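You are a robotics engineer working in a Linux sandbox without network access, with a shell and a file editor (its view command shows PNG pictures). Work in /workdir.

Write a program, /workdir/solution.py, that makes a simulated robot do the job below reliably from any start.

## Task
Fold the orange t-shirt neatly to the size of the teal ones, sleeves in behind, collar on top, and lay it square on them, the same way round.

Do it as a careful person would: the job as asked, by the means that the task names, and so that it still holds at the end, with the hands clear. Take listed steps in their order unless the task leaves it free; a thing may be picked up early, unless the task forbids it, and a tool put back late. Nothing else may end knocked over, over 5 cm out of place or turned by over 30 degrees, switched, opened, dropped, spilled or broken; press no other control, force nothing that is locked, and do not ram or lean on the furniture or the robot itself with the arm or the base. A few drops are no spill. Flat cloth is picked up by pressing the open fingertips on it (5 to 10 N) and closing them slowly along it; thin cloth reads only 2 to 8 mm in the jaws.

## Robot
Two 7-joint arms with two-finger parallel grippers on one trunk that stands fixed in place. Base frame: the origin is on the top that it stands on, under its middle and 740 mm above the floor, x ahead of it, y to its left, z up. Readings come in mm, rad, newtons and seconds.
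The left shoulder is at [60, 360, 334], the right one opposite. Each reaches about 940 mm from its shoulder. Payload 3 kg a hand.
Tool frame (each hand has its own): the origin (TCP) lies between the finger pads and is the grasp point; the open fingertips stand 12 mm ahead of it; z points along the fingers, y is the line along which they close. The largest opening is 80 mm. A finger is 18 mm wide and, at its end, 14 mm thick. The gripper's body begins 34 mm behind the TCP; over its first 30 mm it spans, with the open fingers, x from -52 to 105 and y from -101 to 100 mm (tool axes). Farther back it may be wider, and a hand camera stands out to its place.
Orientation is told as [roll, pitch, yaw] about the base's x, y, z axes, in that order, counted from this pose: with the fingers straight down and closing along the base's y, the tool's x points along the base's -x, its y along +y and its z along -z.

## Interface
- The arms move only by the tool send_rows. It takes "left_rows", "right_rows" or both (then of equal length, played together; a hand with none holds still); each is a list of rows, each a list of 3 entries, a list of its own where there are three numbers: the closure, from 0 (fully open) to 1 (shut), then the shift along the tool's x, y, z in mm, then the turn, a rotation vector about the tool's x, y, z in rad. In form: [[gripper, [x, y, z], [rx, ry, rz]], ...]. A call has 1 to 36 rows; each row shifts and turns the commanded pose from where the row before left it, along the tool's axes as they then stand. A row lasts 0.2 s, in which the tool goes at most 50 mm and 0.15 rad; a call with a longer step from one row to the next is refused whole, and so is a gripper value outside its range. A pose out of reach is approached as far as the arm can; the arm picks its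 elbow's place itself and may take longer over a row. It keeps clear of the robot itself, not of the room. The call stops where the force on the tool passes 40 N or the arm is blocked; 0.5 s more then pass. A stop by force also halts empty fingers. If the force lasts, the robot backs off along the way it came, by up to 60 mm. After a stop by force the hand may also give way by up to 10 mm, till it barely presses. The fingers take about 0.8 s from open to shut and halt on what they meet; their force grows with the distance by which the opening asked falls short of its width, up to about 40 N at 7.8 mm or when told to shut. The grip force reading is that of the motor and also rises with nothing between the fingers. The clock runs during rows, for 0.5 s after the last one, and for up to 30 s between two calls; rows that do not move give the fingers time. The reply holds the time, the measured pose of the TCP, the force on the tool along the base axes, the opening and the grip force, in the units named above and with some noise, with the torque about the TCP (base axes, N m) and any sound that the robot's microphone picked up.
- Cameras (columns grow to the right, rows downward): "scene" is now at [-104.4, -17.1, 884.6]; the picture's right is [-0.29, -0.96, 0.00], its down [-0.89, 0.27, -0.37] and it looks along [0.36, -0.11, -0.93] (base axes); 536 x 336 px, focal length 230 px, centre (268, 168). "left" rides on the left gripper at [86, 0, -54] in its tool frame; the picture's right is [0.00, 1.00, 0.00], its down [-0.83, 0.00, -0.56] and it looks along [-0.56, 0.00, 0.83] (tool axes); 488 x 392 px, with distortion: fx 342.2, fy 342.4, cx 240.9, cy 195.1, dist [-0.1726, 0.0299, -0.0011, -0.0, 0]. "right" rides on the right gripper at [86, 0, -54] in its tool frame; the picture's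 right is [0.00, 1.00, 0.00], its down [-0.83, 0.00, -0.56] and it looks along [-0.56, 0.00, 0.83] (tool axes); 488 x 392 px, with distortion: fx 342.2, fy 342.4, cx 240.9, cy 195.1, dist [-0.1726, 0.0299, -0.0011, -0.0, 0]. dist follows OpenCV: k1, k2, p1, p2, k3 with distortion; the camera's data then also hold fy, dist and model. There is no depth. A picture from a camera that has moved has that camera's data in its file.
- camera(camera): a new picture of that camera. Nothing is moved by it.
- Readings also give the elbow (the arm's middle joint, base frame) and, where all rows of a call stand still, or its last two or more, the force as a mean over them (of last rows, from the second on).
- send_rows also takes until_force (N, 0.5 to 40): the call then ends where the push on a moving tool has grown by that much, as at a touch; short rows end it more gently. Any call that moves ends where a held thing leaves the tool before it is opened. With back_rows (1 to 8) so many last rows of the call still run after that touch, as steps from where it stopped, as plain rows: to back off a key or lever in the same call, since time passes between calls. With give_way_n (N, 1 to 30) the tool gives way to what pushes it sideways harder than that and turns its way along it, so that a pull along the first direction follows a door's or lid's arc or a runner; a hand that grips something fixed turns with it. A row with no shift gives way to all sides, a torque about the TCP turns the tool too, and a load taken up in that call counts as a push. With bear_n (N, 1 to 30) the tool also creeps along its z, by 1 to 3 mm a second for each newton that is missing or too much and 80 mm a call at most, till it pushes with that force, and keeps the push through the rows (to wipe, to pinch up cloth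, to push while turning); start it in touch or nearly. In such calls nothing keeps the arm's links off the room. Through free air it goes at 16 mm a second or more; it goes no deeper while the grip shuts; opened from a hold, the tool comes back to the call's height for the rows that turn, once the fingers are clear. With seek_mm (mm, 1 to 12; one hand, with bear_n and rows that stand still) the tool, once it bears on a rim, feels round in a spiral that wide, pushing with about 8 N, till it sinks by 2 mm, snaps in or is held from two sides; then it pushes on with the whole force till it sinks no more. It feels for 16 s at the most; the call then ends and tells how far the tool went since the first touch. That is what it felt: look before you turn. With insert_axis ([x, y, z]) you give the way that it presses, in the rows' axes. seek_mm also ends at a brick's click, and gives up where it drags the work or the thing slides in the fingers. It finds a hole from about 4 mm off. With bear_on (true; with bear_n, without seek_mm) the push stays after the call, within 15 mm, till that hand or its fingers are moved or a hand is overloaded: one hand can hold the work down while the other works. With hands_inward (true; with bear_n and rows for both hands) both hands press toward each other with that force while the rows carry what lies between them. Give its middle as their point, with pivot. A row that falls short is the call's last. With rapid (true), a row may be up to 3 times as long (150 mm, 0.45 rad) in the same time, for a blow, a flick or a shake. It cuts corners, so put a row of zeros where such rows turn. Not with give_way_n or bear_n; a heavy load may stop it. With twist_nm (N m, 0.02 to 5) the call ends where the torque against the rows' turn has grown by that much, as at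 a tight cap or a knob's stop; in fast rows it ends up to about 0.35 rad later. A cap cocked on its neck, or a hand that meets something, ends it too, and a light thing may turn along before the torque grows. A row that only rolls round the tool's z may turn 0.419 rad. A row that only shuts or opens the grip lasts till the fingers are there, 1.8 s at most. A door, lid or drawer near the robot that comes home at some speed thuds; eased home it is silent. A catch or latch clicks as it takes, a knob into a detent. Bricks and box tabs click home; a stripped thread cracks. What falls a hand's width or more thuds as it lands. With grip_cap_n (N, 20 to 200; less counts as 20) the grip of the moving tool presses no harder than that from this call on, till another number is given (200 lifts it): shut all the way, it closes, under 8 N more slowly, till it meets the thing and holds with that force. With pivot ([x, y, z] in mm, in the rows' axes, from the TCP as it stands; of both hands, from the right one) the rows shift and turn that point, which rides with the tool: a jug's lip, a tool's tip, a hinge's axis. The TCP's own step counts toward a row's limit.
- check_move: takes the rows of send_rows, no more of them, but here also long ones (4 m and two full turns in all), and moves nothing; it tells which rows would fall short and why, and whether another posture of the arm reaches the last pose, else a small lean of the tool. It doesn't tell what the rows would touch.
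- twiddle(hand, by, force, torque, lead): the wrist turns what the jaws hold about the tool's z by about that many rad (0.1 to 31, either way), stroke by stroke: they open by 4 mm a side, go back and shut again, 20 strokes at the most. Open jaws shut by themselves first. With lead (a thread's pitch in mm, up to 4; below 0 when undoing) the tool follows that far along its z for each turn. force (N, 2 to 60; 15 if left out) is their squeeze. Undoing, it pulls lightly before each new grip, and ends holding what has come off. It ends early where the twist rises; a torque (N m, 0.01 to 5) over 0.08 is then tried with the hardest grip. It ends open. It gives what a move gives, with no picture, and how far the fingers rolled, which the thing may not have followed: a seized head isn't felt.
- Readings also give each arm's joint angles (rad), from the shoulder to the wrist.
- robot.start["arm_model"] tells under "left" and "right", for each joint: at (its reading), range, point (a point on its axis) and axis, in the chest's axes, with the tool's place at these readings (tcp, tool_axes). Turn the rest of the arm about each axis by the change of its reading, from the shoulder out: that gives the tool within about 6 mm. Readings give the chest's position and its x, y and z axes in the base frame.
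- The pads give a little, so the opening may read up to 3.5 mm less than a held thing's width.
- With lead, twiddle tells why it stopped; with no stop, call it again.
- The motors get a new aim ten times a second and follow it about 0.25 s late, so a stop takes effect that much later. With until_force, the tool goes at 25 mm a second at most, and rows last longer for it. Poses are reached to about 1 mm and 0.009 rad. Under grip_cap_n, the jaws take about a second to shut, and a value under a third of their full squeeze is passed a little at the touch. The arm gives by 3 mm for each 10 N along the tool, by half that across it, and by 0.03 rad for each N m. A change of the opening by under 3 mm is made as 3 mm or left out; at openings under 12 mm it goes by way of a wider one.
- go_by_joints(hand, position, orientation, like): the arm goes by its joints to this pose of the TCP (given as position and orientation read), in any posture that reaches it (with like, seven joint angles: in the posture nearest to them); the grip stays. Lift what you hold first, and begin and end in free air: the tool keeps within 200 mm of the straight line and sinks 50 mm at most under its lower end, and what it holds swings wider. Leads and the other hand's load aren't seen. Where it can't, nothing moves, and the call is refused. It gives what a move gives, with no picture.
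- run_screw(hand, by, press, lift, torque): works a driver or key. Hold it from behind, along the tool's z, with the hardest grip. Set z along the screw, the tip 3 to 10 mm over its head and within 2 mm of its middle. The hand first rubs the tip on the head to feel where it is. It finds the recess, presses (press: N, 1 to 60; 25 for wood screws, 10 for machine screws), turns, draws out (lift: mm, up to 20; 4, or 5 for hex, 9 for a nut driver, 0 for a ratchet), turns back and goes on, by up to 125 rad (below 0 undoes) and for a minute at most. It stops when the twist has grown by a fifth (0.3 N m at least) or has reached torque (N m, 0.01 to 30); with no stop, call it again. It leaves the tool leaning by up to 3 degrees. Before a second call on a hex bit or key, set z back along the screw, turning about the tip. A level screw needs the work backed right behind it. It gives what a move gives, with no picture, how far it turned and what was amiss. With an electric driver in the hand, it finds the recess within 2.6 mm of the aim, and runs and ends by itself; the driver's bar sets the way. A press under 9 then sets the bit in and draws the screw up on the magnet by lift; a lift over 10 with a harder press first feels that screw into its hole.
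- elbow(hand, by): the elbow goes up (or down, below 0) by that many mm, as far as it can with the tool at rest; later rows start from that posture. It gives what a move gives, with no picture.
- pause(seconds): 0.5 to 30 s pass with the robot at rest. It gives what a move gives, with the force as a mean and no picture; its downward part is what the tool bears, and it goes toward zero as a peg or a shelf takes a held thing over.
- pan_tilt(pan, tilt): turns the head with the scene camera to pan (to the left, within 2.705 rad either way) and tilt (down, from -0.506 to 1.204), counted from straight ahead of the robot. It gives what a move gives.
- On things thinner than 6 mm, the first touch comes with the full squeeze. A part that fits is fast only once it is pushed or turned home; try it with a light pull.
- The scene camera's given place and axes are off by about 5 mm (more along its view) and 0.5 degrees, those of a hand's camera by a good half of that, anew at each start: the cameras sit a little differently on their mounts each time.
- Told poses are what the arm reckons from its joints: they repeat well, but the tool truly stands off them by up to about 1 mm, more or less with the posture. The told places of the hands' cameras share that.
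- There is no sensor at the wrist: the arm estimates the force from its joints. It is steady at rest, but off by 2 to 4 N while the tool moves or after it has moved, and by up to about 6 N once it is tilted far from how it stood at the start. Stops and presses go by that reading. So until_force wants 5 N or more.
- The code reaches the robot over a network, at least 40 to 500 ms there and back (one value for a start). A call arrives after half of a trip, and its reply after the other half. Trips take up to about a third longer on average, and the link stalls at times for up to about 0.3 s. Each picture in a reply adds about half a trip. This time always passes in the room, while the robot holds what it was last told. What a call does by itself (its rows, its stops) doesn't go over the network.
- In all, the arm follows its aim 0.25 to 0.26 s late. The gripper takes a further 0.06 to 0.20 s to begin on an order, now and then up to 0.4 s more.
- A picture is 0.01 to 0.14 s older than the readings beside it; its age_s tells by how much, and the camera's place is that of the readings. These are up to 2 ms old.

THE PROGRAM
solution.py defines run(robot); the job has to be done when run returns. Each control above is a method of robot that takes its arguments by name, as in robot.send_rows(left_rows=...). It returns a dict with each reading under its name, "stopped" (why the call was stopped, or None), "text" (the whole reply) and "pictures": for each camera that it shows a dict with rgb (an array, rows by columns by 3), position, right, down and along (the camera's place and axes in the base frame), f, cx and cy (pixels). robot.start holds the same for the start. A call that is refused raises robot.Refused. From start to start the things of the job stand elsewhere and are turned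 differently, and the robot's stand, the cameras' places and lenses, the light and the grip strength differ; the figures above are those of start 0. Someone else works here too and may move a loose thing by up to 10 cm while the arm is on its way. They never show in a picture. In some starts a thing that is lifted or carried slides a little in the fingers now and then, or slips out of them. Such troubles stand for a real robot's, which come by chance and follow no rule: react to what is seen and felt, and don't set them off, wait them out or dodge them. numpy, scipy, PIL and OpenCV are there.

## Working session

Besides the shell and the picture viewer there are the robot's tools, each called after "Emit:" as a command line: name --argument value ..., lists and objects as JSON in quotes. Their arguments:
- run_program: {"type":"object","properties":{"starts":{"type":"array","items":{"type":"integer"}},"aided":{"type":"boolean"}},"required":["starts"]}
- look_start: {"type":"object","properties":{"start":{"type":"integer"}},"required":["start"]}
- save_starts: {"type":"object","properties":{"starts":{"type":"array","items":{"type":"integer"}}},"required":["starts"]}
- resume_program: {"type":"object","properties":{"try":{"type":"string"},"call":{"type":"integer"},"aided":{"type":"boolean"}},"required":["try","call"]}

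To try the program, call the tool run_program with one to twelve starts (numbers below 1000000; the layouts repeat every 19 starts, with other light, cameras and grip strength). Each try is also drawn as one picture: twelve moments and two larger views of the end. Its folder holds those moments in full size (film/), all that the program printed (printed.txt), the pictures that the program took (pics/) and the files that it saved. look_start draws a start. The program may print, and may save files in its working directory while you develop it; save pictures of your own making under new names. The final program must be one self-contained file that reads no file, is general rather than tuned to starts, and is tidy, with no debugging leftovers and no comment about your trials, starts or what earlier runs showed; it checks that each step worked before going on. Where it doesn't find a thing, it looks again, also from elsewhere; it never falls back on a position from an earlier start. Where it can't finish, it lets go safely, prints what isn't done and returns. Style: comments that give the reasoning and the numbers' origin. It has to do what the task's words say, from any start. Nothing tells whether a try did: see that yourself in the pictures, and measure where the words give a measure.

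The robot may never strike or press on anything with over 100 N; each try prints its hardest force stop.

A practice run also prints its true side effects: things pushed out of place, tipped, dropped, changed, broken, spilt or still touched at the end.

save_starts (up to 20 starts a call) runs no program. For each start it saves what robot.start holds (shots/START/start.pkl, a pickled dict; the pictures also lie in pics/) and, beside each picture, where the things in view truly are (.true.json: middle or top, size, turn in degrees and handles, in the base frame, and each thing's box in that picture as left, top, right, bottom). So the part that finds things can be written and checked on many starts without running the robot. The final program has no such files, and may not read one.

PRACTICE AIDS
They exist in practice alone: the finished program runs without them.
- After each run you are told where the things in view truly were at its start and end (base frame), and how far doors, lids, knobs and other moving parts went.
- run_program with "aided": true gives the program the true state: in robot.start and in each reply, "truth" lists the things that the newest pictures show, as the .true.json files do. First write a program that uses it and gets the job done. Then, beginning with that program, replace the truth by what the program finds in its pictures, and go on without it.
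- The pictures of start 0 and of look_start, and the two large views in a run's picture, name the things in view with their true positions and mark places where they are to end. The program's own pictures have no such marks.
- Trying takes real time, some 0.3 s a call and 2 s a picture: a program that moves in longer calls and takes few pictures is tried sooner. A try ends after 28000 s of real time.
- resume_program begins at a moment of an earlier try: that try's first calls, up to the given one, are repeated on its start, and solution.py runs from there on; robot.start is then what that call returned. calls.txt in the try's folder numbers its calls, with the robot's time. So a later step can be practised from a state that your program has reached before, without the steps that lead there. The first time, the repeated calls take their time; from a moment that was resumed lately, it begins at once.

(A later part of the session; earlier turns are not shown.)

Emit:
run_program --starts '[0,2,3,4,5,6,7,9,12,14,16,17]' --aided true

```text
start 0: the program ran to its end; ended at 297 s after 153 calls; force stops 0; side effects: none; picture: runs/056_start0/film.png
truly, at the start (base frame, mm): orange t-shirt middle [232.0, -69.0, 22.0], its own corners (two of the hem, then the upper outer ends) [[279.0, -39.0, 3.0], [229.0, -75.0, 2.0], [191.0, -12.0, 1.0], [291.0, -177.0, 2.0]], the middle of its top edge [191.0, -110.0, 2.0], 22% lying open
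truly, at the end (base frame, mm): orange t-shirt middle [327.0, 237.0, 39.0], its own corners (two of the hem, then the upper outer ends) [[339.0, 377.0, 24.0], [332.0, 438.0, 7.0], [199.0, 210.0, 22.0], [272.0, 89.0, 4.0]], the middle of its top edge [353.0, 91.0, 9.0], 37% lying open; folded teal t-shirt middle [310.0, 282.0, 31.0], turned 94.0 degrees; folded teal t-shirt middle [291.0, 269.0, 10.0], turned 90.0 degrees

start 2: the program ran to its end; ended at 200 s after 91 calls; force stops 0; side effects: kite tee is still touched; picture: runs/056_start2/film.png
truly, at the start (base frame, mm): orange t-shirt middle [295.0, 92.0, 22.0], its own corners (two of the hem, then the upper outer ends) [[345.0, 116.0, 3.0], [291.0, 86.0, 2.0], [262.0, 154.0, 1.0], [341.0, -22.0, 2.0]], the middle of its top edge [250.0, 57.0, 2.0], 22% lying open; folded teal t-shirt middle [292.0, 431.0, 31.0], turned 91.0 degrees; folded teal t-shirt middle [282.0, 426.0, 10.0], turned 89.0 degrees
truly, at the end (base frame, mm): orange t-shirt middle [316.0, -112.0, 19.0], its own corners (two of the hem, then the upper outer ends) [[358.0, -126.0, 2.0], [337.0, -295.0, 3.0], [333.0, -308.0, 8.0], [312.0, 133.0, 11.0]], the middle of its top edge [386.0, -88.0, 12.0], 34% lying open; folded teal t-shirt middle [282.0, 426.0, 10.0], turned 89.0 degrees; folded teal t-shirt middle [292.0, 431.0, 31.0], turned 91.0 degrees

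start 3: the program ran to its end; ended at 231 s after 93 calls; force stops 0; side effects: kite tee is still touched; picture: runs/056_start3/film.png
truly, at the start (base frame, mm): orange t-shirt middle [256.0, -8.0, 22.0], its own corners (two of the hem, then the upper outer ends) [[302.0, 23.0, 3.0], [253.0, -15.0, 2.0], [213.0, 48.0, 1.0], [318.0, -114.0, 2.0]], the middle of its top edge [216.0, -50.0, 2.0], 22% lying open; folded teal t-shirt middle [282.0, 493.0, 31.0], turned 60.0 degrees; folded teal t-shirt middle [273.0, 490.0, 10.0], turned 57.0 degrees
truly, at the end (base frame, mm): orange t-shirt middle [338.0, -46.0, 14.0], its own corners (two of the hem, then the upper outer ends) [[310.0, -152.0, 2.0], [337.0, -312.0, 2.0], [353.0, -81.0, 1.0], [293.0, 179.0, 8.0]], the middle of its top edge [354.0, 54.0, 2.0], 45% lying open; folded teal t-shirt middle [273.0, 490.0, 10.0], turned 57.0 degrees; folded teal t-shirt middle [282.0, 493.0, 31.0], turned 60.0 degrees

start 4: the program ran to its end; ended at 25 s after 33 calls; force stops 3, the hardest at 40 N; side effects: none; picture: runs/056_start4/film.png
truly, at the start (base frame, mm): orange t-shirt middle [150.0, 89.0, 22.0], its own corners (two of the hem, then the upper outer ends) [[96.0, 76.0, 3.0], [155.0, 94.0, 2.0], [170.0, 22.0, 1.0], [129.0, 210.0, 2.0]], the middle of its top edge [201.0, 114.0, 2.0], 22% lying open; nail brush middle [560.0, 510.0, 17.0], turned -78.0 degrees; bar of soap middle [535.0, 640.0, 15.0], turned -20.0 degrees
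truly, at the end (base frame, mm): orange t-shirt middle [150.0, 89.0, 22.0], its own corners (two of the hem, then the upper outer ends) [[96.0, 76.0, 3.0], [155.0, 94.0, 2.0], [170.0, 22.0, 1.0], [129.0, 210.0, 2.0]], the middle of its top edge [201.0, 114.0, 2.0], 22% lying open; nail brush middle [560.0, 510.0, 17.0], turned -78.0 degrees; bar of soap middle [535.0, 640.0, 15.0], turned -20.0 degrees

start 5: the program ran to its end; ended at 232 s after 95 calls; force stops 0; side effects: kite tee is still touched; picture: runs/056_start5/film.png
truly, at the start (base frame, mm): orange t-shirt middle [210.0, 5.0, 22.0], its own corners (two of the hem, then the upper outer ends) [[263.0, 24.0, 3.0], [206.0, 0.0, 2.0], [184.0, 70.0, 1.0], [243.0, -113.0, 2.0]], the middle of its top edge [161.0, -25.0, 2.0], 22% lying open
truly, at the end (base frame, mm): orange t-shirt middle [334.0, -137.0, 13.0], its own corners (two of the hem, then the upper outer ends) [[342.0, 78.0, 2.0], [327.0, -57.0, 28.0], [385.0, -386.0, 20.0], [281.0, 44.0, 7.0]], the middle of its top edge [368.0, -152.0, 24.0], 38% lying open; folded teal t-shirt middle [323.0, 314.0, 10.0], turned 97.0 degrees; folded teal t-shirt middle [334.0, 326.0, 31.0], turned 100.0 degrees

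start 6: the program ran to its end; ended at 192 s after 91 calls; force stops 0; side effects: kite tee is still touched; picture: runs/056_start6/film.png
truly, at the start (base frame, mm): orange t-shirt middle [199.0, 16.0, 22.0], its own corners (two of the hem, then the upper outer ends) [[239.0, 54.0, 3.0], [197.0, 9.0, 2.0], [148.0, 64.0, 1.0], [278.0, -79.0, 2.0]], the middle of its top edge [167.0, -32.0, 2.0], 22% lying open; folded teal t-shirt middle [290.0, 408.0, 31.0], turned 101.0 degrees; folded teal t-shirt middle [279.0, 396.0, 10.0], turned 98.0 degrees
truly, at the end (base frame, mm): orange t-shirt middle [318.0, -116.0, 17.0], its own corners (two of the hem, then the upper outer ends) [[298.0, 138.0, 17.0], [332.0, 11.0, 4.0], [361.0, -304.0, 1.0], [359.0, -33.0, 1.0]], the middle of its top edge [350.0, -279.0, 13.0], 33% lying open; folded teal t-shirt middle [279.0, 396.0, 10.0], turned 98.0 degrees; folded teal t-shirt middle [290.0, 408.0, 31.0], turned 101.0 degrees

start 7: the program ran to its end; ended at 136 s after 63 calls; force stops 0; side effects: none; picture: runs/056_start7/film.png
truly, at the start (base frame, mm): orange t-shirt middle [132.0, 84.0, 22.0], its own corners (two of the hem, then the upper outer ends) [[185.0, 100.0, 3.0], [127.0, 79.0, 2.0], [108.0, 150.0, 1.0], [159.0, -36.0, 2.0]], the middle of its top edge [81.0, 56.0, 2.0], 22% lying open; folded teal t-shirt middle [135.0, 570.0, 31.0], turned 62.0 degrees
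truly, at the end (base frame, mm): orange t-shirt middle [157.0, 28.0, 14.0], its own corners (two of the hem, then the upper outer ends) [[140.0, -78.0, 38.0], [169.0, 124.0, 6.0], [219.0, 195.0, 17.0], [174.0, 0.0, 20.0]], the middle of its top edge [306.0, 25.0, 2.0], 43% lying open

start 9: the program ran to its end; ended at 251 s after 116 calls; force stops 0; side effects: none; picture: runs/056_start9/film.png
truly, at the start (base frame, mm): orange t-shirt middle [269.0, 4.0, 22.0], its own corners (two of the hem, then the upper outer ends) [[325.0, 5.0, 3.0], [263.0, 0.0, 2.0], [264.0, 74.0, 1.0], [264.0, -119.0, 2.0]], the middle of its top edge [213.0, -10.0, 2.0], 21% lying open; folded teal t-shirt middle [312.0, 253.0, 31.0], turned 89.0 degrees; folded teal t-shirt middle [302.0, 251.0, 10.0], turned 86.0 degrees
truly, at the end (base frame, mm): orange t-shirt middle [321.0, 258.0, 50.0], its own corners (two of the hem, then the upper outer ends) [[252.0, 101.0, 11.0], [267.0, 305.0, 43.0], [294.0, 261.0, 66.0], [294.0, 246.0, 47.0]], the middle of its top edge [212.0, 281.0, 43.0], 35% lying open; folded teal t-shirt middle [311.0, 277.0, 31.0], turned 92.0 degrees; folded teal t-shirt middle [302.0, 253.0, 10.0], turned 87.0 degrees

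start 12: the program ran to its end; ended at 160 s after 77 calls; force stops 1, the hardest at 40 N; side effects: tee pile is still touched; picture: runs/056_start12/film.png
truly, at the start (base frame, mm): orange t-shirt middle [198.0, -156.0, 22.0], its own corners (two of the hem, then the upper outer ends) [[245.0, -126.0, 3.0], [195.0, -162.0, 2.0], [157.0, -99.0, 1.0], [257.0, -264.0, 2.0]], the middle of its top edge [157.0, -197.0, 2.0], 22% lying open
truly, at the end (base frame, mm): orange t-shirt middle [296.0, -175.0, 13.0], its own corners (two of the hem, then the upper outer ends) [[325.0, -135.0, 1.0], [298.0, 80.0, 9.0], [255.0, -145.0, 1.0], [328.0, -320.0, 1.0]], the middle of its top edge [240.0, -324.0, 4.0], 46% lying open; folded teal t-shirt middle [212.0, 170.0, 30.0], turned 68.0 degrees; folded teal t-shirt middle [202.0, 166.0, 10.0], turned 66.0 degrees

start 14: the program ran to its end; ended at 179 s after 80 calls; force stops 0; side effects: none; picture: runs/056_start14/film.png
truly, at the start (base frame, mm): orange t-shirt middle [107.0, 114.0, 22.0], its own corners (two of the hem, then the upper outer ends) [[154.0, 144.0, 3.0], [104.0, 108.0, 2.0], [66.0, 171.0, 1.0], [166.0, 6.0, 2.0]], the middle of its top edge [66.0, 73.0, 2.0], 22% lying open; folded teal t-shirt middle [71.0, 583.0, 10.0], turned 68.0 degrees
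truly, at the end (base frame, mm): orange t-shirt middle [170.0, -5.0, 14.0], its own corners (two of the hem, then the upper outer ends) [[149.0, -101.0, 30.0], [127.0, 125.0, 28.0], [223.0, -5.0, 31.0], [218.0, -13.0, 18.0]], the middle of its top edge [332.0, 1.0, 2.0], 40% lying open

start 16: the program ran to its end; ended at 201 s after 95 calls; force stops 1, the hardest at 40 N; side effects: kite tee is still touched; picture: runs/056_start16/film.png
truly, at the start (base frame, mm): orange t-shirt middle [223.0, 33.0, 22.0], its own corners (two of the hem, then the upper outer ends) [[260.0, 74.0, 3.0], [222.0, 26.0, 2.0], [168.0, 76.0, 1.0], [310.0, -55.0, 2.0]], the middle of its top edge [196.0, -18.0, 2.0], 22% lying open; folded teal t-shirt middle [281.0, 409.0, 31.0], turned 108.0 degrees; folded teal t-shirt middle [272.0, 398.0, 10.0], turned 105.0 degrees
truly, at the end (base frame, mm): orange t-shirt middle [319.0, -66.0, 16.0], its own corners (two of the hem, then the upper outer ends) [[280.0, 164.0, 12.0], [373.0, 33.0, 48.0], [370.0, -316.0, 3.0], [376.0, 85.0, 1.0]], the middle of its top edge [349.0, -126.0, 2.0], 36% lying open; folded teal t-shirt middle [272.0, 398.0, 10.0], turned 105.0 degrees; folded teal t-shirt middle [281.0, 409.0, 31.0], turned 108.0 degrees

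start 17: the program ran to its end; ended at 269 s after 149 calls; force stops 0; side effects: none; picture: runs/056_start17/film.png
truly, at the start (base frame, mm): orange t-shirt middle [272.0, 190.0, 22.0], its own corners (two of the hem, then the upper outer ends) [[325.0, 208.0, 3.0], [268.0, 185.0, 2.0], [247.0, 256.0, 1.0], [303.0, 71.0, 2.0]], the middle of its top edge [223.0, 161.0, 2.0], 22% lying open; folded teal t-shirt middle [242.0, 575.0, 31.0], turned 89.0 degrees; folded teal t-shirt middle [232.0, 573.0, 10.0], turned 87.0 degrees
truly, at the end (base frame, mm): orange t-shirt middle [20.0, 627.0, 15.0], its own corners (two of the hem, then the upper outer ends) [[-83.0, 536.0, 2.0], [11.0, 644.0, 1.0], [39.0, 745.0, 1.0], [34.0, 591.0, 10.0]], the middle of its top edge [-67.0, 688.0, 9.0], 34% lying open; lid middle [-215.0, 807.0, 114.0], turned 77.0 degrees; laundry pod tub middle [-215.0, 807.0, 58.0], turned 77.0 degrees
```

```bash
cd /workdir; for s in 0 2 3 4 5 6 7 9 12 14 16 17; do echo "=== $s"; grep -E "wedge|==|TROUBLE|trim|edge |collar|sleeve|creases|packet|plan|misfit|pull" runs/056_start$s/log.txt | cut -c1-220; done
```

```text
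=== 0
edge 496.0 True -92.57017337099242 [292.38623681 262.69703732]
trim [-2.56492666 -0.47128317]
wedge [ 311.31330472 -143.57081545] [0.98486789 0.17330677] [239.3850214  82.5309395] True 0.0
== cuffs
== hem
== flat
collar [442.66666667 -88.57017337] 2.7755575615628914e-16 3.4756556574738413 (None, None)
sleeve -1 179.61355942207592 [ 346.27627161 -268.18373279]
collar [444.86       -88.57017337] 0.029991004856878146 3.706911068729253 (None, None)
sleeve 1 218.08166628296874 [323.70568184 125.97497805]
collar [ 538.3        -108.57017337] 0.1488899476094974 5.283120888475252 (None, None)
creases {'left': np.float64(70.9265593400336), 'right': np.float64(81.82531619455453)}
== packet
packet [375.  -6.] 219.0 211.0 0.75 78.0 pile [292. 263.] 215.0 178.0 88.0 kite (None, None)
plan 0.09999999999999987 [-12.16515358  63.1768463 ] [0. 0. 0. 1. 1. 1. 1. 3. 5. 7. 8. 9. 9.]
packet [291. 193.] 195.0 301.0 0.73 119.0 pile [292. 263.] 215.0 178.0 88.0 kite (None, None)
misfit 160.03728530067573 [  1.54549596  69.74925064 -54.96608138]
pull 11.813982796640964 [-27.54539962 109.09265301] [-0.48791248  0.87289255] [ 6.73250754 74.35158671]
packet [311. 257.] 222.0 324.0 0.63 95.0 pile [292. 263.] 215.0 178.0 88.0 kite (None, None)
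misfit 90.43675788915075 [-18.15902246   5.74806911 -12.37916445]
pull 10.441351487313199 [-64.89788834 -54.20485882] [-0.99648853 -0.08372934] [-15.11373165   1.76374189]
packet [310. 259.] 236.0 323.0 0.61 92.0 pile [292. 263.] 215.0 178.0 88.0 kite (None, None)
misfit 84.15387225558672 [-17.85889215   4.42199414  -7.30521324]
pull 11.464052685633437 [-74.38558811 -50.87076214] [-0.99945264 -0.03308194] [-14.19722946  -0.46992905]
packet [312. 263.] 244.0 324.0 0.6 87.0 pile [310. 273.] 215.0 178.0 88.0 kite (None, None)
TROUBLE the folded shirt does not lie square on the pile
=== 2
edge 490.0 True 0.0 [298.42255999 427.09352855]
wedge None None [301.62290619  -0.3147802 ] False 0.0
wedge None None [307.12767031 111.93838847] False -2.6
wedge None None [349.2922619    5.91152595] False 0.0
wedge [ 282.95238095 -122.61904762] None [294.64013973 136.56462362] False -2.6
wedge None None [335.66742519 111.96324582] False 0.0
wedge [363.38636364 -89.57954545] None [293.15244243 143.53199306] False -2.6
wedge None None [416.48453869 -46.28336407] False 0.0
wedge [ 277.7184466  -110.39805825] [-0.99942412  0.03393278] [311.14819526 130.46553739] True -2.6
TROUBLE no second sleeve shows
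=== 3
edge 496.0 True 0.0 [290.33210532 486.12427387]
trim [ 5.77075953 -0.78488709]
wedge None None [376.27376718  -6.18339412] False 0.0
wedge None None [334.70202815   1.99397991] False -2.6
wedge None None [327.86700296 -16.15808695] False 0.0
wedge [ 310.75524476 -149.9020979 ] None [280.15235868  39.88265623] False -2.6
wedge None None [266.89234081  -2.48305025] False 0.0
wedge [ 295.71653543 -161.24409449] None [412.93371347 115.52505652] False -2.6
wedge None None [409.37887479  67.90977531] False 0.0
wedge [427.33333333 -30.26666667] None [296.14213512 169.88129557] False -2.6
TROUBLE no second sleeve shows
=== 4
edge 501.0 False 110.0 [ 167.8740209  -163.34035138]
TROUBLE the right hand can't reach the cloth there
=== 5
edge 498.0 True -40.985632195799326 [334.21526175 326.816232  ]
trim [1.43230421 1.80237939]
wedge None None [356.75476523 -22.13591173] False 0.0
wedge None None [307.51748558 -38.3345972 ] False -2.6
wedge [ 322.95 -215.8 ] None [272.93089259 -36.38538387] False 0.0
wedge None None [247.67227293  10.92543942] False -0.7
wedge None None [314.08873901 -66.25117613] False 0.0
wedge None None [296.78771843  91.92531075] False -2.6
wedge [ 268.33333333 -184.86111111] None [366.97837015  61.20679249] False 0.0
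wedge None None [340.36435144  83.1459181 ] False -0.7
TROUBLE no second sleeve shows
=== 6
edge 442.0 True 0.0 [294.58141251 404.22051993]
trim [-0.46473267 -3.9232458 ]
wedge None None [317.36493727   7.6409735 ] False 0.0
wedge None None [318.96092727 113.93024155] False -2.6
wedge None None [267.41515254 127.60545825] False 0.0
wedge [ 278.85393258 -102.86516854] None [361.79025713 161.14594617] False -2.6
wedge [312.72727273 -65.2034632 ] [ 0.39324205 -0.91943498] [361.52463225  94.58982492] False 0.0
wedge [299.88695652 -64.82608696] [ 0.33787407 -0.94119133] [302.9053998  89.8686362] False -0.7
wedge None None [297.91572439 -28.15644068] False 0.0
wedge [ 333.25252525 -200.61616162] [-0.31505846  0.94907227] [297.08299459 129.5307483 ] False -2.6
TROUBLE no second sleeve shows
=== 7
edge 346.0 True 0.0 [135.73330632 566.84318105]
wedge [267.20207254 -80.7253886 ] [0.9565433  0.29159033] [156.32405846 136.02025951] True 0.0
== cuffs
== hem
== flat
collar [317.96307692  30.        ] 0.11942892601833861 3.0568211586393423 (None, None)
sleeve -1 234.10339152097217 [ 216.56183556 -217.95106024]
TROUBLE a hand fell short of its goal
=== 9
edge 494.0 True -99.27052704284284 [315.63703603 253.61701892]
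trim [ 2.53768775 -3.04721714]
wedge [ 324.98058252 -138.5631068 ] [0.99855802 0.05368324] [261.15138941  68.63494835] False 0.0
wedge [ 321.89010989 -146.20879121] [ 0.99579792 -0.09157788] [260.52817603  88.17721065] True -0.7
== cuffs
== hem
== flat
collar [453.37333333 -69.27052704] 0.0599281551212081 3.034393401506185 (None, None)
sleeve -1 213.44584804697328 [ 369.96815259 -288.1045433 ]
collar [453.29333333 -69.27052704] 0.0599281551212081 2.766218428036612 (None, None)
sleeve 1 211.32422287098677 [343.96291362 135.87391252]
collar [453.29333333 -69.27052704] 0.0599281551212081 2.5064781682963524 (None, None)
creases {'left': np.float64(105.1773457414678), 'right': np.float64(103.96721848954279)}
== packet
packet [360. -45.] 202.0 264.0 0.95 90.0 pile [316. 255.] 212.0 176.0 89.0 kite (array([380.64210526, -20.13684211]), array([ 0.99098626, -0.13396355]))
plan -1.1102230246251565e-16 [-15.38052221  93.73245113] [ 0. -0. -0. -0. -1. -1. -1. -1. -1. -1. -1. -1. -1. -1. -1.]
packet [311. 255.] 208.0 265.0 0.89 93.0 pile [316. 255.] 212.0 176.0 89.0 kite (array([339.82926829, 286.42682927]), None)
misfit 52.468902000429196 [ 4.68703449  0.27751918 -7.22857388]
== done
=== 12
edge 399.0 True -110.0 [208.10430139 161.60143955]
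trim [-0.85606387  1.36836347]
wedge None None [302.80242811  83.91654365] False 0.0
wedge [ 317.07086614 -166.2992126 ] None [359.64960335  51.28178294] False -2.6
wedge None None [ 341.97839555 -114.86161841] False 0.0
wedge [ 236.52991453 -220.04273504] [-0.5267424  -0.85002497] [177.71950298 -54.94292505] False -2.6
wedge None None [226.10779027 -48.58288266] False 0.0
wedge [ 282.63959391 -250.64974619] [0.59240674 0.80563904] [289.85510218  75.0502051 ] False -2.6
TROUBLE stopped in row 3 (right hand): the force on the tool passed its limit at 40 N (the readings are from after the stop); the commanded pose is now the measured one
=== 14
edge 396.0 True 0.0 [ 82.36271061 580.33906561]
wedge [306.64583333 -75.09375   ] [0.94724732 0.32050352] [202.09365042 135.35414557] True 0.0
== cuffs
== hem
== flat
collar [344.  -4.] 2.7755575615628914e-16 3.782015963834147 (None, None)
sleeve -1 212.49046746404753 [ 248.1632789  -216.49046746]
collar [344.  -4.] 2.7755575615628914e-16 3.4063915882097717 (None, None)
sleeve 1 243.27239158351168 [229.70708666 239.27239158]
collar [343.33333333  -2.        ] 2.7755575615628914e-16 3.207257389075573 (None, None)
creases {'left': np.float64(92.00000000000001), 'right': np.float64(108.77901053423531)}
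TROUBLE a hand fell short of its goal
=== 16
edge 494.0 True 0.0 [286.19302298 409.41929393]
trim [-4.40491566 -2.27092723]
wedge [340.46043165 -70.57553957] None [330.63300447 133.99041801] False 0.0
wedge [389.23880597 -86.59701493] None [315.46907407 151.95916123] False -0.7
wedge [ 347.53333333 -136.33333333] None [245.68917662 133.77956685] False 0.0
wedge [ 390.54545455 -113.30909091] None [258.40549468 127.86620632] False 0.7
wedge None None [240.3531095   89.89370622] False 0.0
wedge None None [399.03648353 145.2768299 ] False -2.6
wedge None None [338.67884049  37.14928514] False 0.0
wedge None None [275.48897789 165.71914627] False -2.6
TROUBLE no second sleeve shows
=== 17
edge 445.0 True 0.0 [247.17845079 572.79608819]
wedge [330.27173913 -77.84782609] [0.99766879 0.06824208] [258.71265724 144.31369207] True 0.0
== cuffs
== hem
== flat
collar [392.86  14.  ] 0.029991004856878146 3.2913266531448366 (None, None)
sleeve -1 207.7510855728804 [ 303.67281023 -196.52016823]
collar [391.26153846  14.        ] 0.029991004856878146 2.7386593204775034 (None, None)
sleeve 1 185.04642386949865 [286.74462741 195.9941687 ]
collar [390.86  14.  ] 0.029991004856878146 2.3203021221203066 (None, None)
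creases {'left': np.float64(91.80746301382563), 'right': np.float64(108.15743519387507)}
== packet
packet [320. -28.] 207.0 263.0 0.94 89.0 pile [247. 573.] 213.0 175.0 89.0 kite (array([349.79120879,  -5.27472527]), array([0.99928056, 0.03792586]))
plan -1.1102230246251565e-16 [-12.88926525  99.92751984] [ 0. -0. -0. -0. -0. -0. -0. -0. -0. -0. -2. -4. -5. -5. -3. -1.  1.  2.
packet [227. 572.] 204.0 259.0 0.87 87.0 pile [247. 573.] 213.0 175.0 89.0 kite (array([255.84, 595.28]), None)
misfit 45.497045588142996 [19.35020737  0.40487823  2.68967721]
pull 2.9798944912234577 [59.69502073 -2.71225213] [ 0.99896942 -0.04538832] [19.2919862  -0.87653426]
packet [234. 575.] 204.0 246.0 0.9 83.0 pile [247. 573.] 213.0 175.0 89.0 kite (array([279.46456693, 585.57480315]), None)
misfit 46.68274862483145 [12.39252192 -2.08875659  9.74150915]
pull 1.7620838011084508 [ 55.39126605 -43.58662064] [ 0.99328854 -0.11566279] [13.32787036 -1.55195455]
packet [247. 574.] 204.0 237.0 0.9 90.0 pile [  5. 633.] 213.0 175.0 89.0 kite (array([282.32653061, 583.85714286]), None)
misfit 250.1595338020253 [-242.43297469   58.79942453   -1.87343824]
pull 52.64605616527956 [-6.00000077e+01 -1.36339244e-02] [-9.99999974e-01 -2.27232039e-04] [-235.18505592   47.61873603]
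packet [ 12. 627.] 196.0 242.0 0.88 80.0 pile [108. 647.] 213.0 175.0 89.0 kite (array([ 44.97435897, 648.51282051]), None)
TROUBLE the folded shirt does not lie square on the pile
```

```bash
cd /workdir; cat dev/tv.py dev/lg.sh; head -c 2500 runs/056_start2/log.txt; ls runs/056_start2/pics | head -30; head -30 runs/056_start4/log.txt | cut -c1-200
```

```text
import sys,glob
from u import *
# tv.py run/start/pic,... res box cols [z]
res=float(sys.argv[2]); box=[float(v) for v in sys.argv[3].split(',')]; ims=[]
for name in sys.argv[1].split(','):
    r,s,n=name.split('/')
    c=loadpic(glob.glob(f'/workdir/runs/{r}_start{s}/pics/{int(n):03d}*.png')[0])
    im=grid(top(c,*box,res,float(sys.argv[5]) if len(sys.argv)>5 else 5),*box,res); cv2.putText(im,name,(3,14),0,.45,(0,0,255),1); ims.append(im)
save('/tmp/m0.png',tile(ims,int(sys.argv[4])))
for d in /workdir/runs/$1*; do echo "== $d"; grep -v '^jump' $d/log.txt | sed 's/q\[[^]]*\]//g; s/  */ /g' | cut -c1-${2:-170} | tail -${3:-1000}; done
pan_ t=1.2 r=1 
jump t=3.9 r=4 r [ 440 -480  320] F2 g80.0 u-143 q[-0.3 -0.5 -0.   2.5 -0.   1.1 -0.8] 
jump t=5.8 r=6 l [401 460 400] F0 g80.0 u-76 q[-0.3 -0.2 -0.   2.1 -0.   1.9  0. ] 
pic left [[345, 116, 3], [291, 86, 2], [262, 154, 1], [341, -22, 2]] [250.0, 57.0, 2.0] 0.22 65.0
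jump t=8.0 r=10 l [440 480 320] F-2 g80.0 u-143 q[-0.3 -0.5 -0.   2.5 -0.   1.1 -0.8] 
jump t=10.8 r=14 r [394   1 440] F2 g80.0 u20 q[0.3 0.1 0.4 1.6 0.3 1.9 0.7] 
pic right [[345, 116, 3], [291, 86, 2], [262, 154, 1], [341, -22, 2]] [250.0, 57.0, 2.0] 0.22 65.0
pic scene [[345, 116, 3], [291, 86, 2], [262, 154, 1], [341, -22, 2]] [250.0, 57.0, 2.0] 0.22 65.0
edge 490.0 True 0.0 [298.42255999 427.09352855]
pic right [[345, 116, 3], [291, 86, 2], [262, 154, 1], [341, -22, 2]] [250.0, 57.0, 2.0] 0.22 65.0
jump t=12.7 r=20 r [398  91 380] F3 g80.0 u76 q[0.5 0.3 0.3 1.5 0.3 1.7 0.8] 
pic right [[345, 116, 3], [291, 86, 2], [262, 154, 1], [341, -22, 2]] [250.0, 57.0, 2.0] 0.22 65.0
REFUSED go_by_joints right [364. 201. 390.] it found no way there; nothing moved
jump t=16.5 r=26 r [340 -11 131] F2 g80.0 u4 q[ 0.7  0.1  0.2  2.6 -0.   0.5 -1. ] 
pic right [[345, 116, 3], [291, 86, 2], [262, 154, 1], [341, -22, 2]] [250.0, 57.0, 2.0] 0.22 65.0
send t=18.2 r=36 r [339 -11  15] F4 g41.9 u81 q[ 0.8  0.4  0.1  2.5 -0.2  0.2 -0.9] 
send t=19.6 r=59 r [340 -10   4] F8 g41.6 u87 q[ 0.8  0.4  0.1  2.5 -0.2  0.2 -0.9] 
send t=21.6 r=91 r [341  -9   4] F8 g4.2 u87 q[ 0.8  0.4  0.1  2.5 -0.2  0.2 -0.9] 
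send t=29.6 r=225 r [ 339 -274   87] F1 g3.8 u-39 q[ 0.5 -0.1 -0.2  2.9 -0.   0.5 -1.3] 
send t=30.6 r=242 r [ 340 -300   59] F2 g3.8 u-6 q[ 0.4  0.  -0.2  2.9  0.   0.5 -1.4] 
jump t=33.3 r=281 l [420  40 440] F0 g80.0 u19 q[0.2 0.1 0.4 1.6 0.3 1.9 0.6] 
pic left [[409, -120, 10], [293, 3, 2], [337, -48, 1], [341, -311, 63]] [321.0, -59.0, 32.0] 0.25 75.0
wedge None None [301.62290619  -0.3147802 ] False 0.0
jump t=36.4 r=323 l [440 480 320] F1 g80.0 u-144 q[-0.3 -0.5 -0.   2.5  0.   1.1 -0.8] 
send t=44.2 r=437 r [335 -90 280] F0 g3.2 u-167 q[ 0.2 -0.5  0.6  2.6  0.3  1.   1.5] 
send t=46.6 r=475 r [ 339 -300   60] F2 g3.2 u-6 q[-0.1  0.   0.4  2.9 -0.   0.5  1.3] 
jump t=49.4 r=515 l [420  40 440] F-0 g80.0 u17 q[0.2 0.1 0.4 1.6 0.3 1.9 0.6] 
pic left [[353, 16, 44], [276, 110, 2], [302, 114, 18], [337, -291, 63]] [376.0, -95.0, 21.0] 0.35 71.0
wedge None None [307.12767031 111.93838847] False -2.6
jump t=52.4 r=558 l [440 480 320] F-1 g80.0 u-143 q[-0.3 -0.5 -0.   2.5 -0.   1.1 -0.8] 
send 000_left.json
000_left.png
000_right.json
000_right.png
000_scene.json
000_scene.png
005_left.json
005_left.png
009_right.json
009_right.png
010_scene.json
010_scene.png
011_right.json
011_right.png
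013_right.json
013_right.png
018_right.json
018_right.png
027_left.json
027_left.png
035_left.json
035_left.png
042_right.json
042_right.png
050_left.json
050_left.png
058_left.json
058_left.png
065_right.json
065_right.png
pan_ t=1.1 r=1 
jump t=2.6 r=3 r [597 -37 341] F1 g80.0 u51 q[ 0.5  0.2  0.   1.7 -0.   1.2  0.4] stopped (right hand): the force on the tool passed its limit at 40 N (the readings are fro
jump t=4.7 r=5 l [401 459 400] F2 g80.0 u-76 q[-0.3 -0.2 -0.   2.1 -0.   1.9  0. ] 
pic left [[96, 76, 3], [155, 94, 2], [170, 22, 1], [129, 210, 2]] [201.0, 114.0, 2.0] 0.22 65.0
jump t=6.1 r=8 r [597 -72 345] F-1 g80.0 u36 q[ 0.5  0.2  0.   1.8 -0.   1.2  0.3] stopped (right hand): the force on the tool passed its limit at 40 N (the readings are fro
jump t=8.4 r=13 l [226 694 400] F2 g80.0 u-33 q[-1.1 -0.2 -0.   2.   0.   1.9 -0. ] 
pic left [[96, 76, 3], [155, 94, 2], [170, 22, 1], [129, 210, 2]] [201.0, 114.0, 2.0] 0.22 65.0
jump t=9.9 r=15 r [ 597 -147  348] F-2 g80.0 u8 q[ 0.4  0.1 -0.   1.9 -0.   1.1  0.2] stopped (right hand): the force on the tool passed its limit at 40 N (the readings are fro
jump t=13.6 r=20 l [385 100 400] F2 g80.0 u-35 q[ 0.7 -0.1 -0.2  2.   0.3  1.8  0.5] 
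pic left [[96, 76, 3], [155, 94, 2], [170, 22, 1], [129, 210, 2]] [201.0, 114.0, 2.0] 0.22 65.0
jump t=16.4 r=25 l [440 480 320] F2 g80.0 u-143 q[-0.3 -0.5 -0.   2.5 -0.   1.1 -0.8] 
jump t=18.0 r=27 r [ 312 -132  400] F1 g80.0 u-89 q[ 0.8 -0.4 -0.2  2.2  0.2  1.8  0.6] 
pic right [[96, 76, 3], [155, 94, 2], [170, 22, 1], [129, 210, 2]] [201.0, 114.0, 2.0] 0.22 65.0
jump t=20.4 r=30 r [395 110 440] F-0 g80.0 u85 q[0.5 0.4 0.3 1.3 0.3 1.9 0.9] 
pic right [[96, 76, 3], [155, 94, 2], [170, 22, 1], [129, 210, 2]] [201.0, 114.0, 2.0] 0.22 65.0
pic scene [[96, 76, 3], [155, 94, 2], [170, 22, 1], [129, 210, 2]] [201.0, 114.0, 2.0] 0.22 65.0
edge 501.0 False 110.0 [ 167.8740209  -163.34035138]
jump t=22.4 r=34 r [375   0 440] F-1 g80.0 u0 q[0.4 0.  0.2 1.7 0.4 1.8 0.7] 
pic right [[96, 76, 3], [155, 94, 2], [170, 22, 1], [129, 210, 2]] [201.0, 114.0, 2.0] 0.22 65.0
jump t=23.7 r=37 r [300  97 380] F-2 g80.0 u17 q[0.6 0.1 0.4 1.8 0.4 1.6 0.9] 
pic right [[96, 76, 3], [155, 94, 2], [170, 22, 1], [129, 210, 2]] [201.0, 114.0, 2.0] 0.22 65.0
REFUSED go_by_joints right [264. 210. 390.] it found no way there; nothing moved
REFUSED go_by_joints right [118. 205. 142.] it found no way there; nothing moved
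REFUSED go_by_joints right [118. 205. 142.] it found no way there; nothing moved
REFUSED go_by_joints right [118. 205. 142.] it found no way there; nothing moved
REFUSED go_by_joints right [118. 205. 142.] it found no way there; nothing moved
REFUSED go_by_joints right [118. 205. 142.] it found no way there; nothing moved
REFUSED go_by_joints right [118. 205. 142.] it found no way there; nothing moved
REFUSED go_by_joints right [118. 205. 142.] it found no way there; nothing moved
REFUSED go_by_joints right [118. 205. 142.] it found no way there; nothing moved
```

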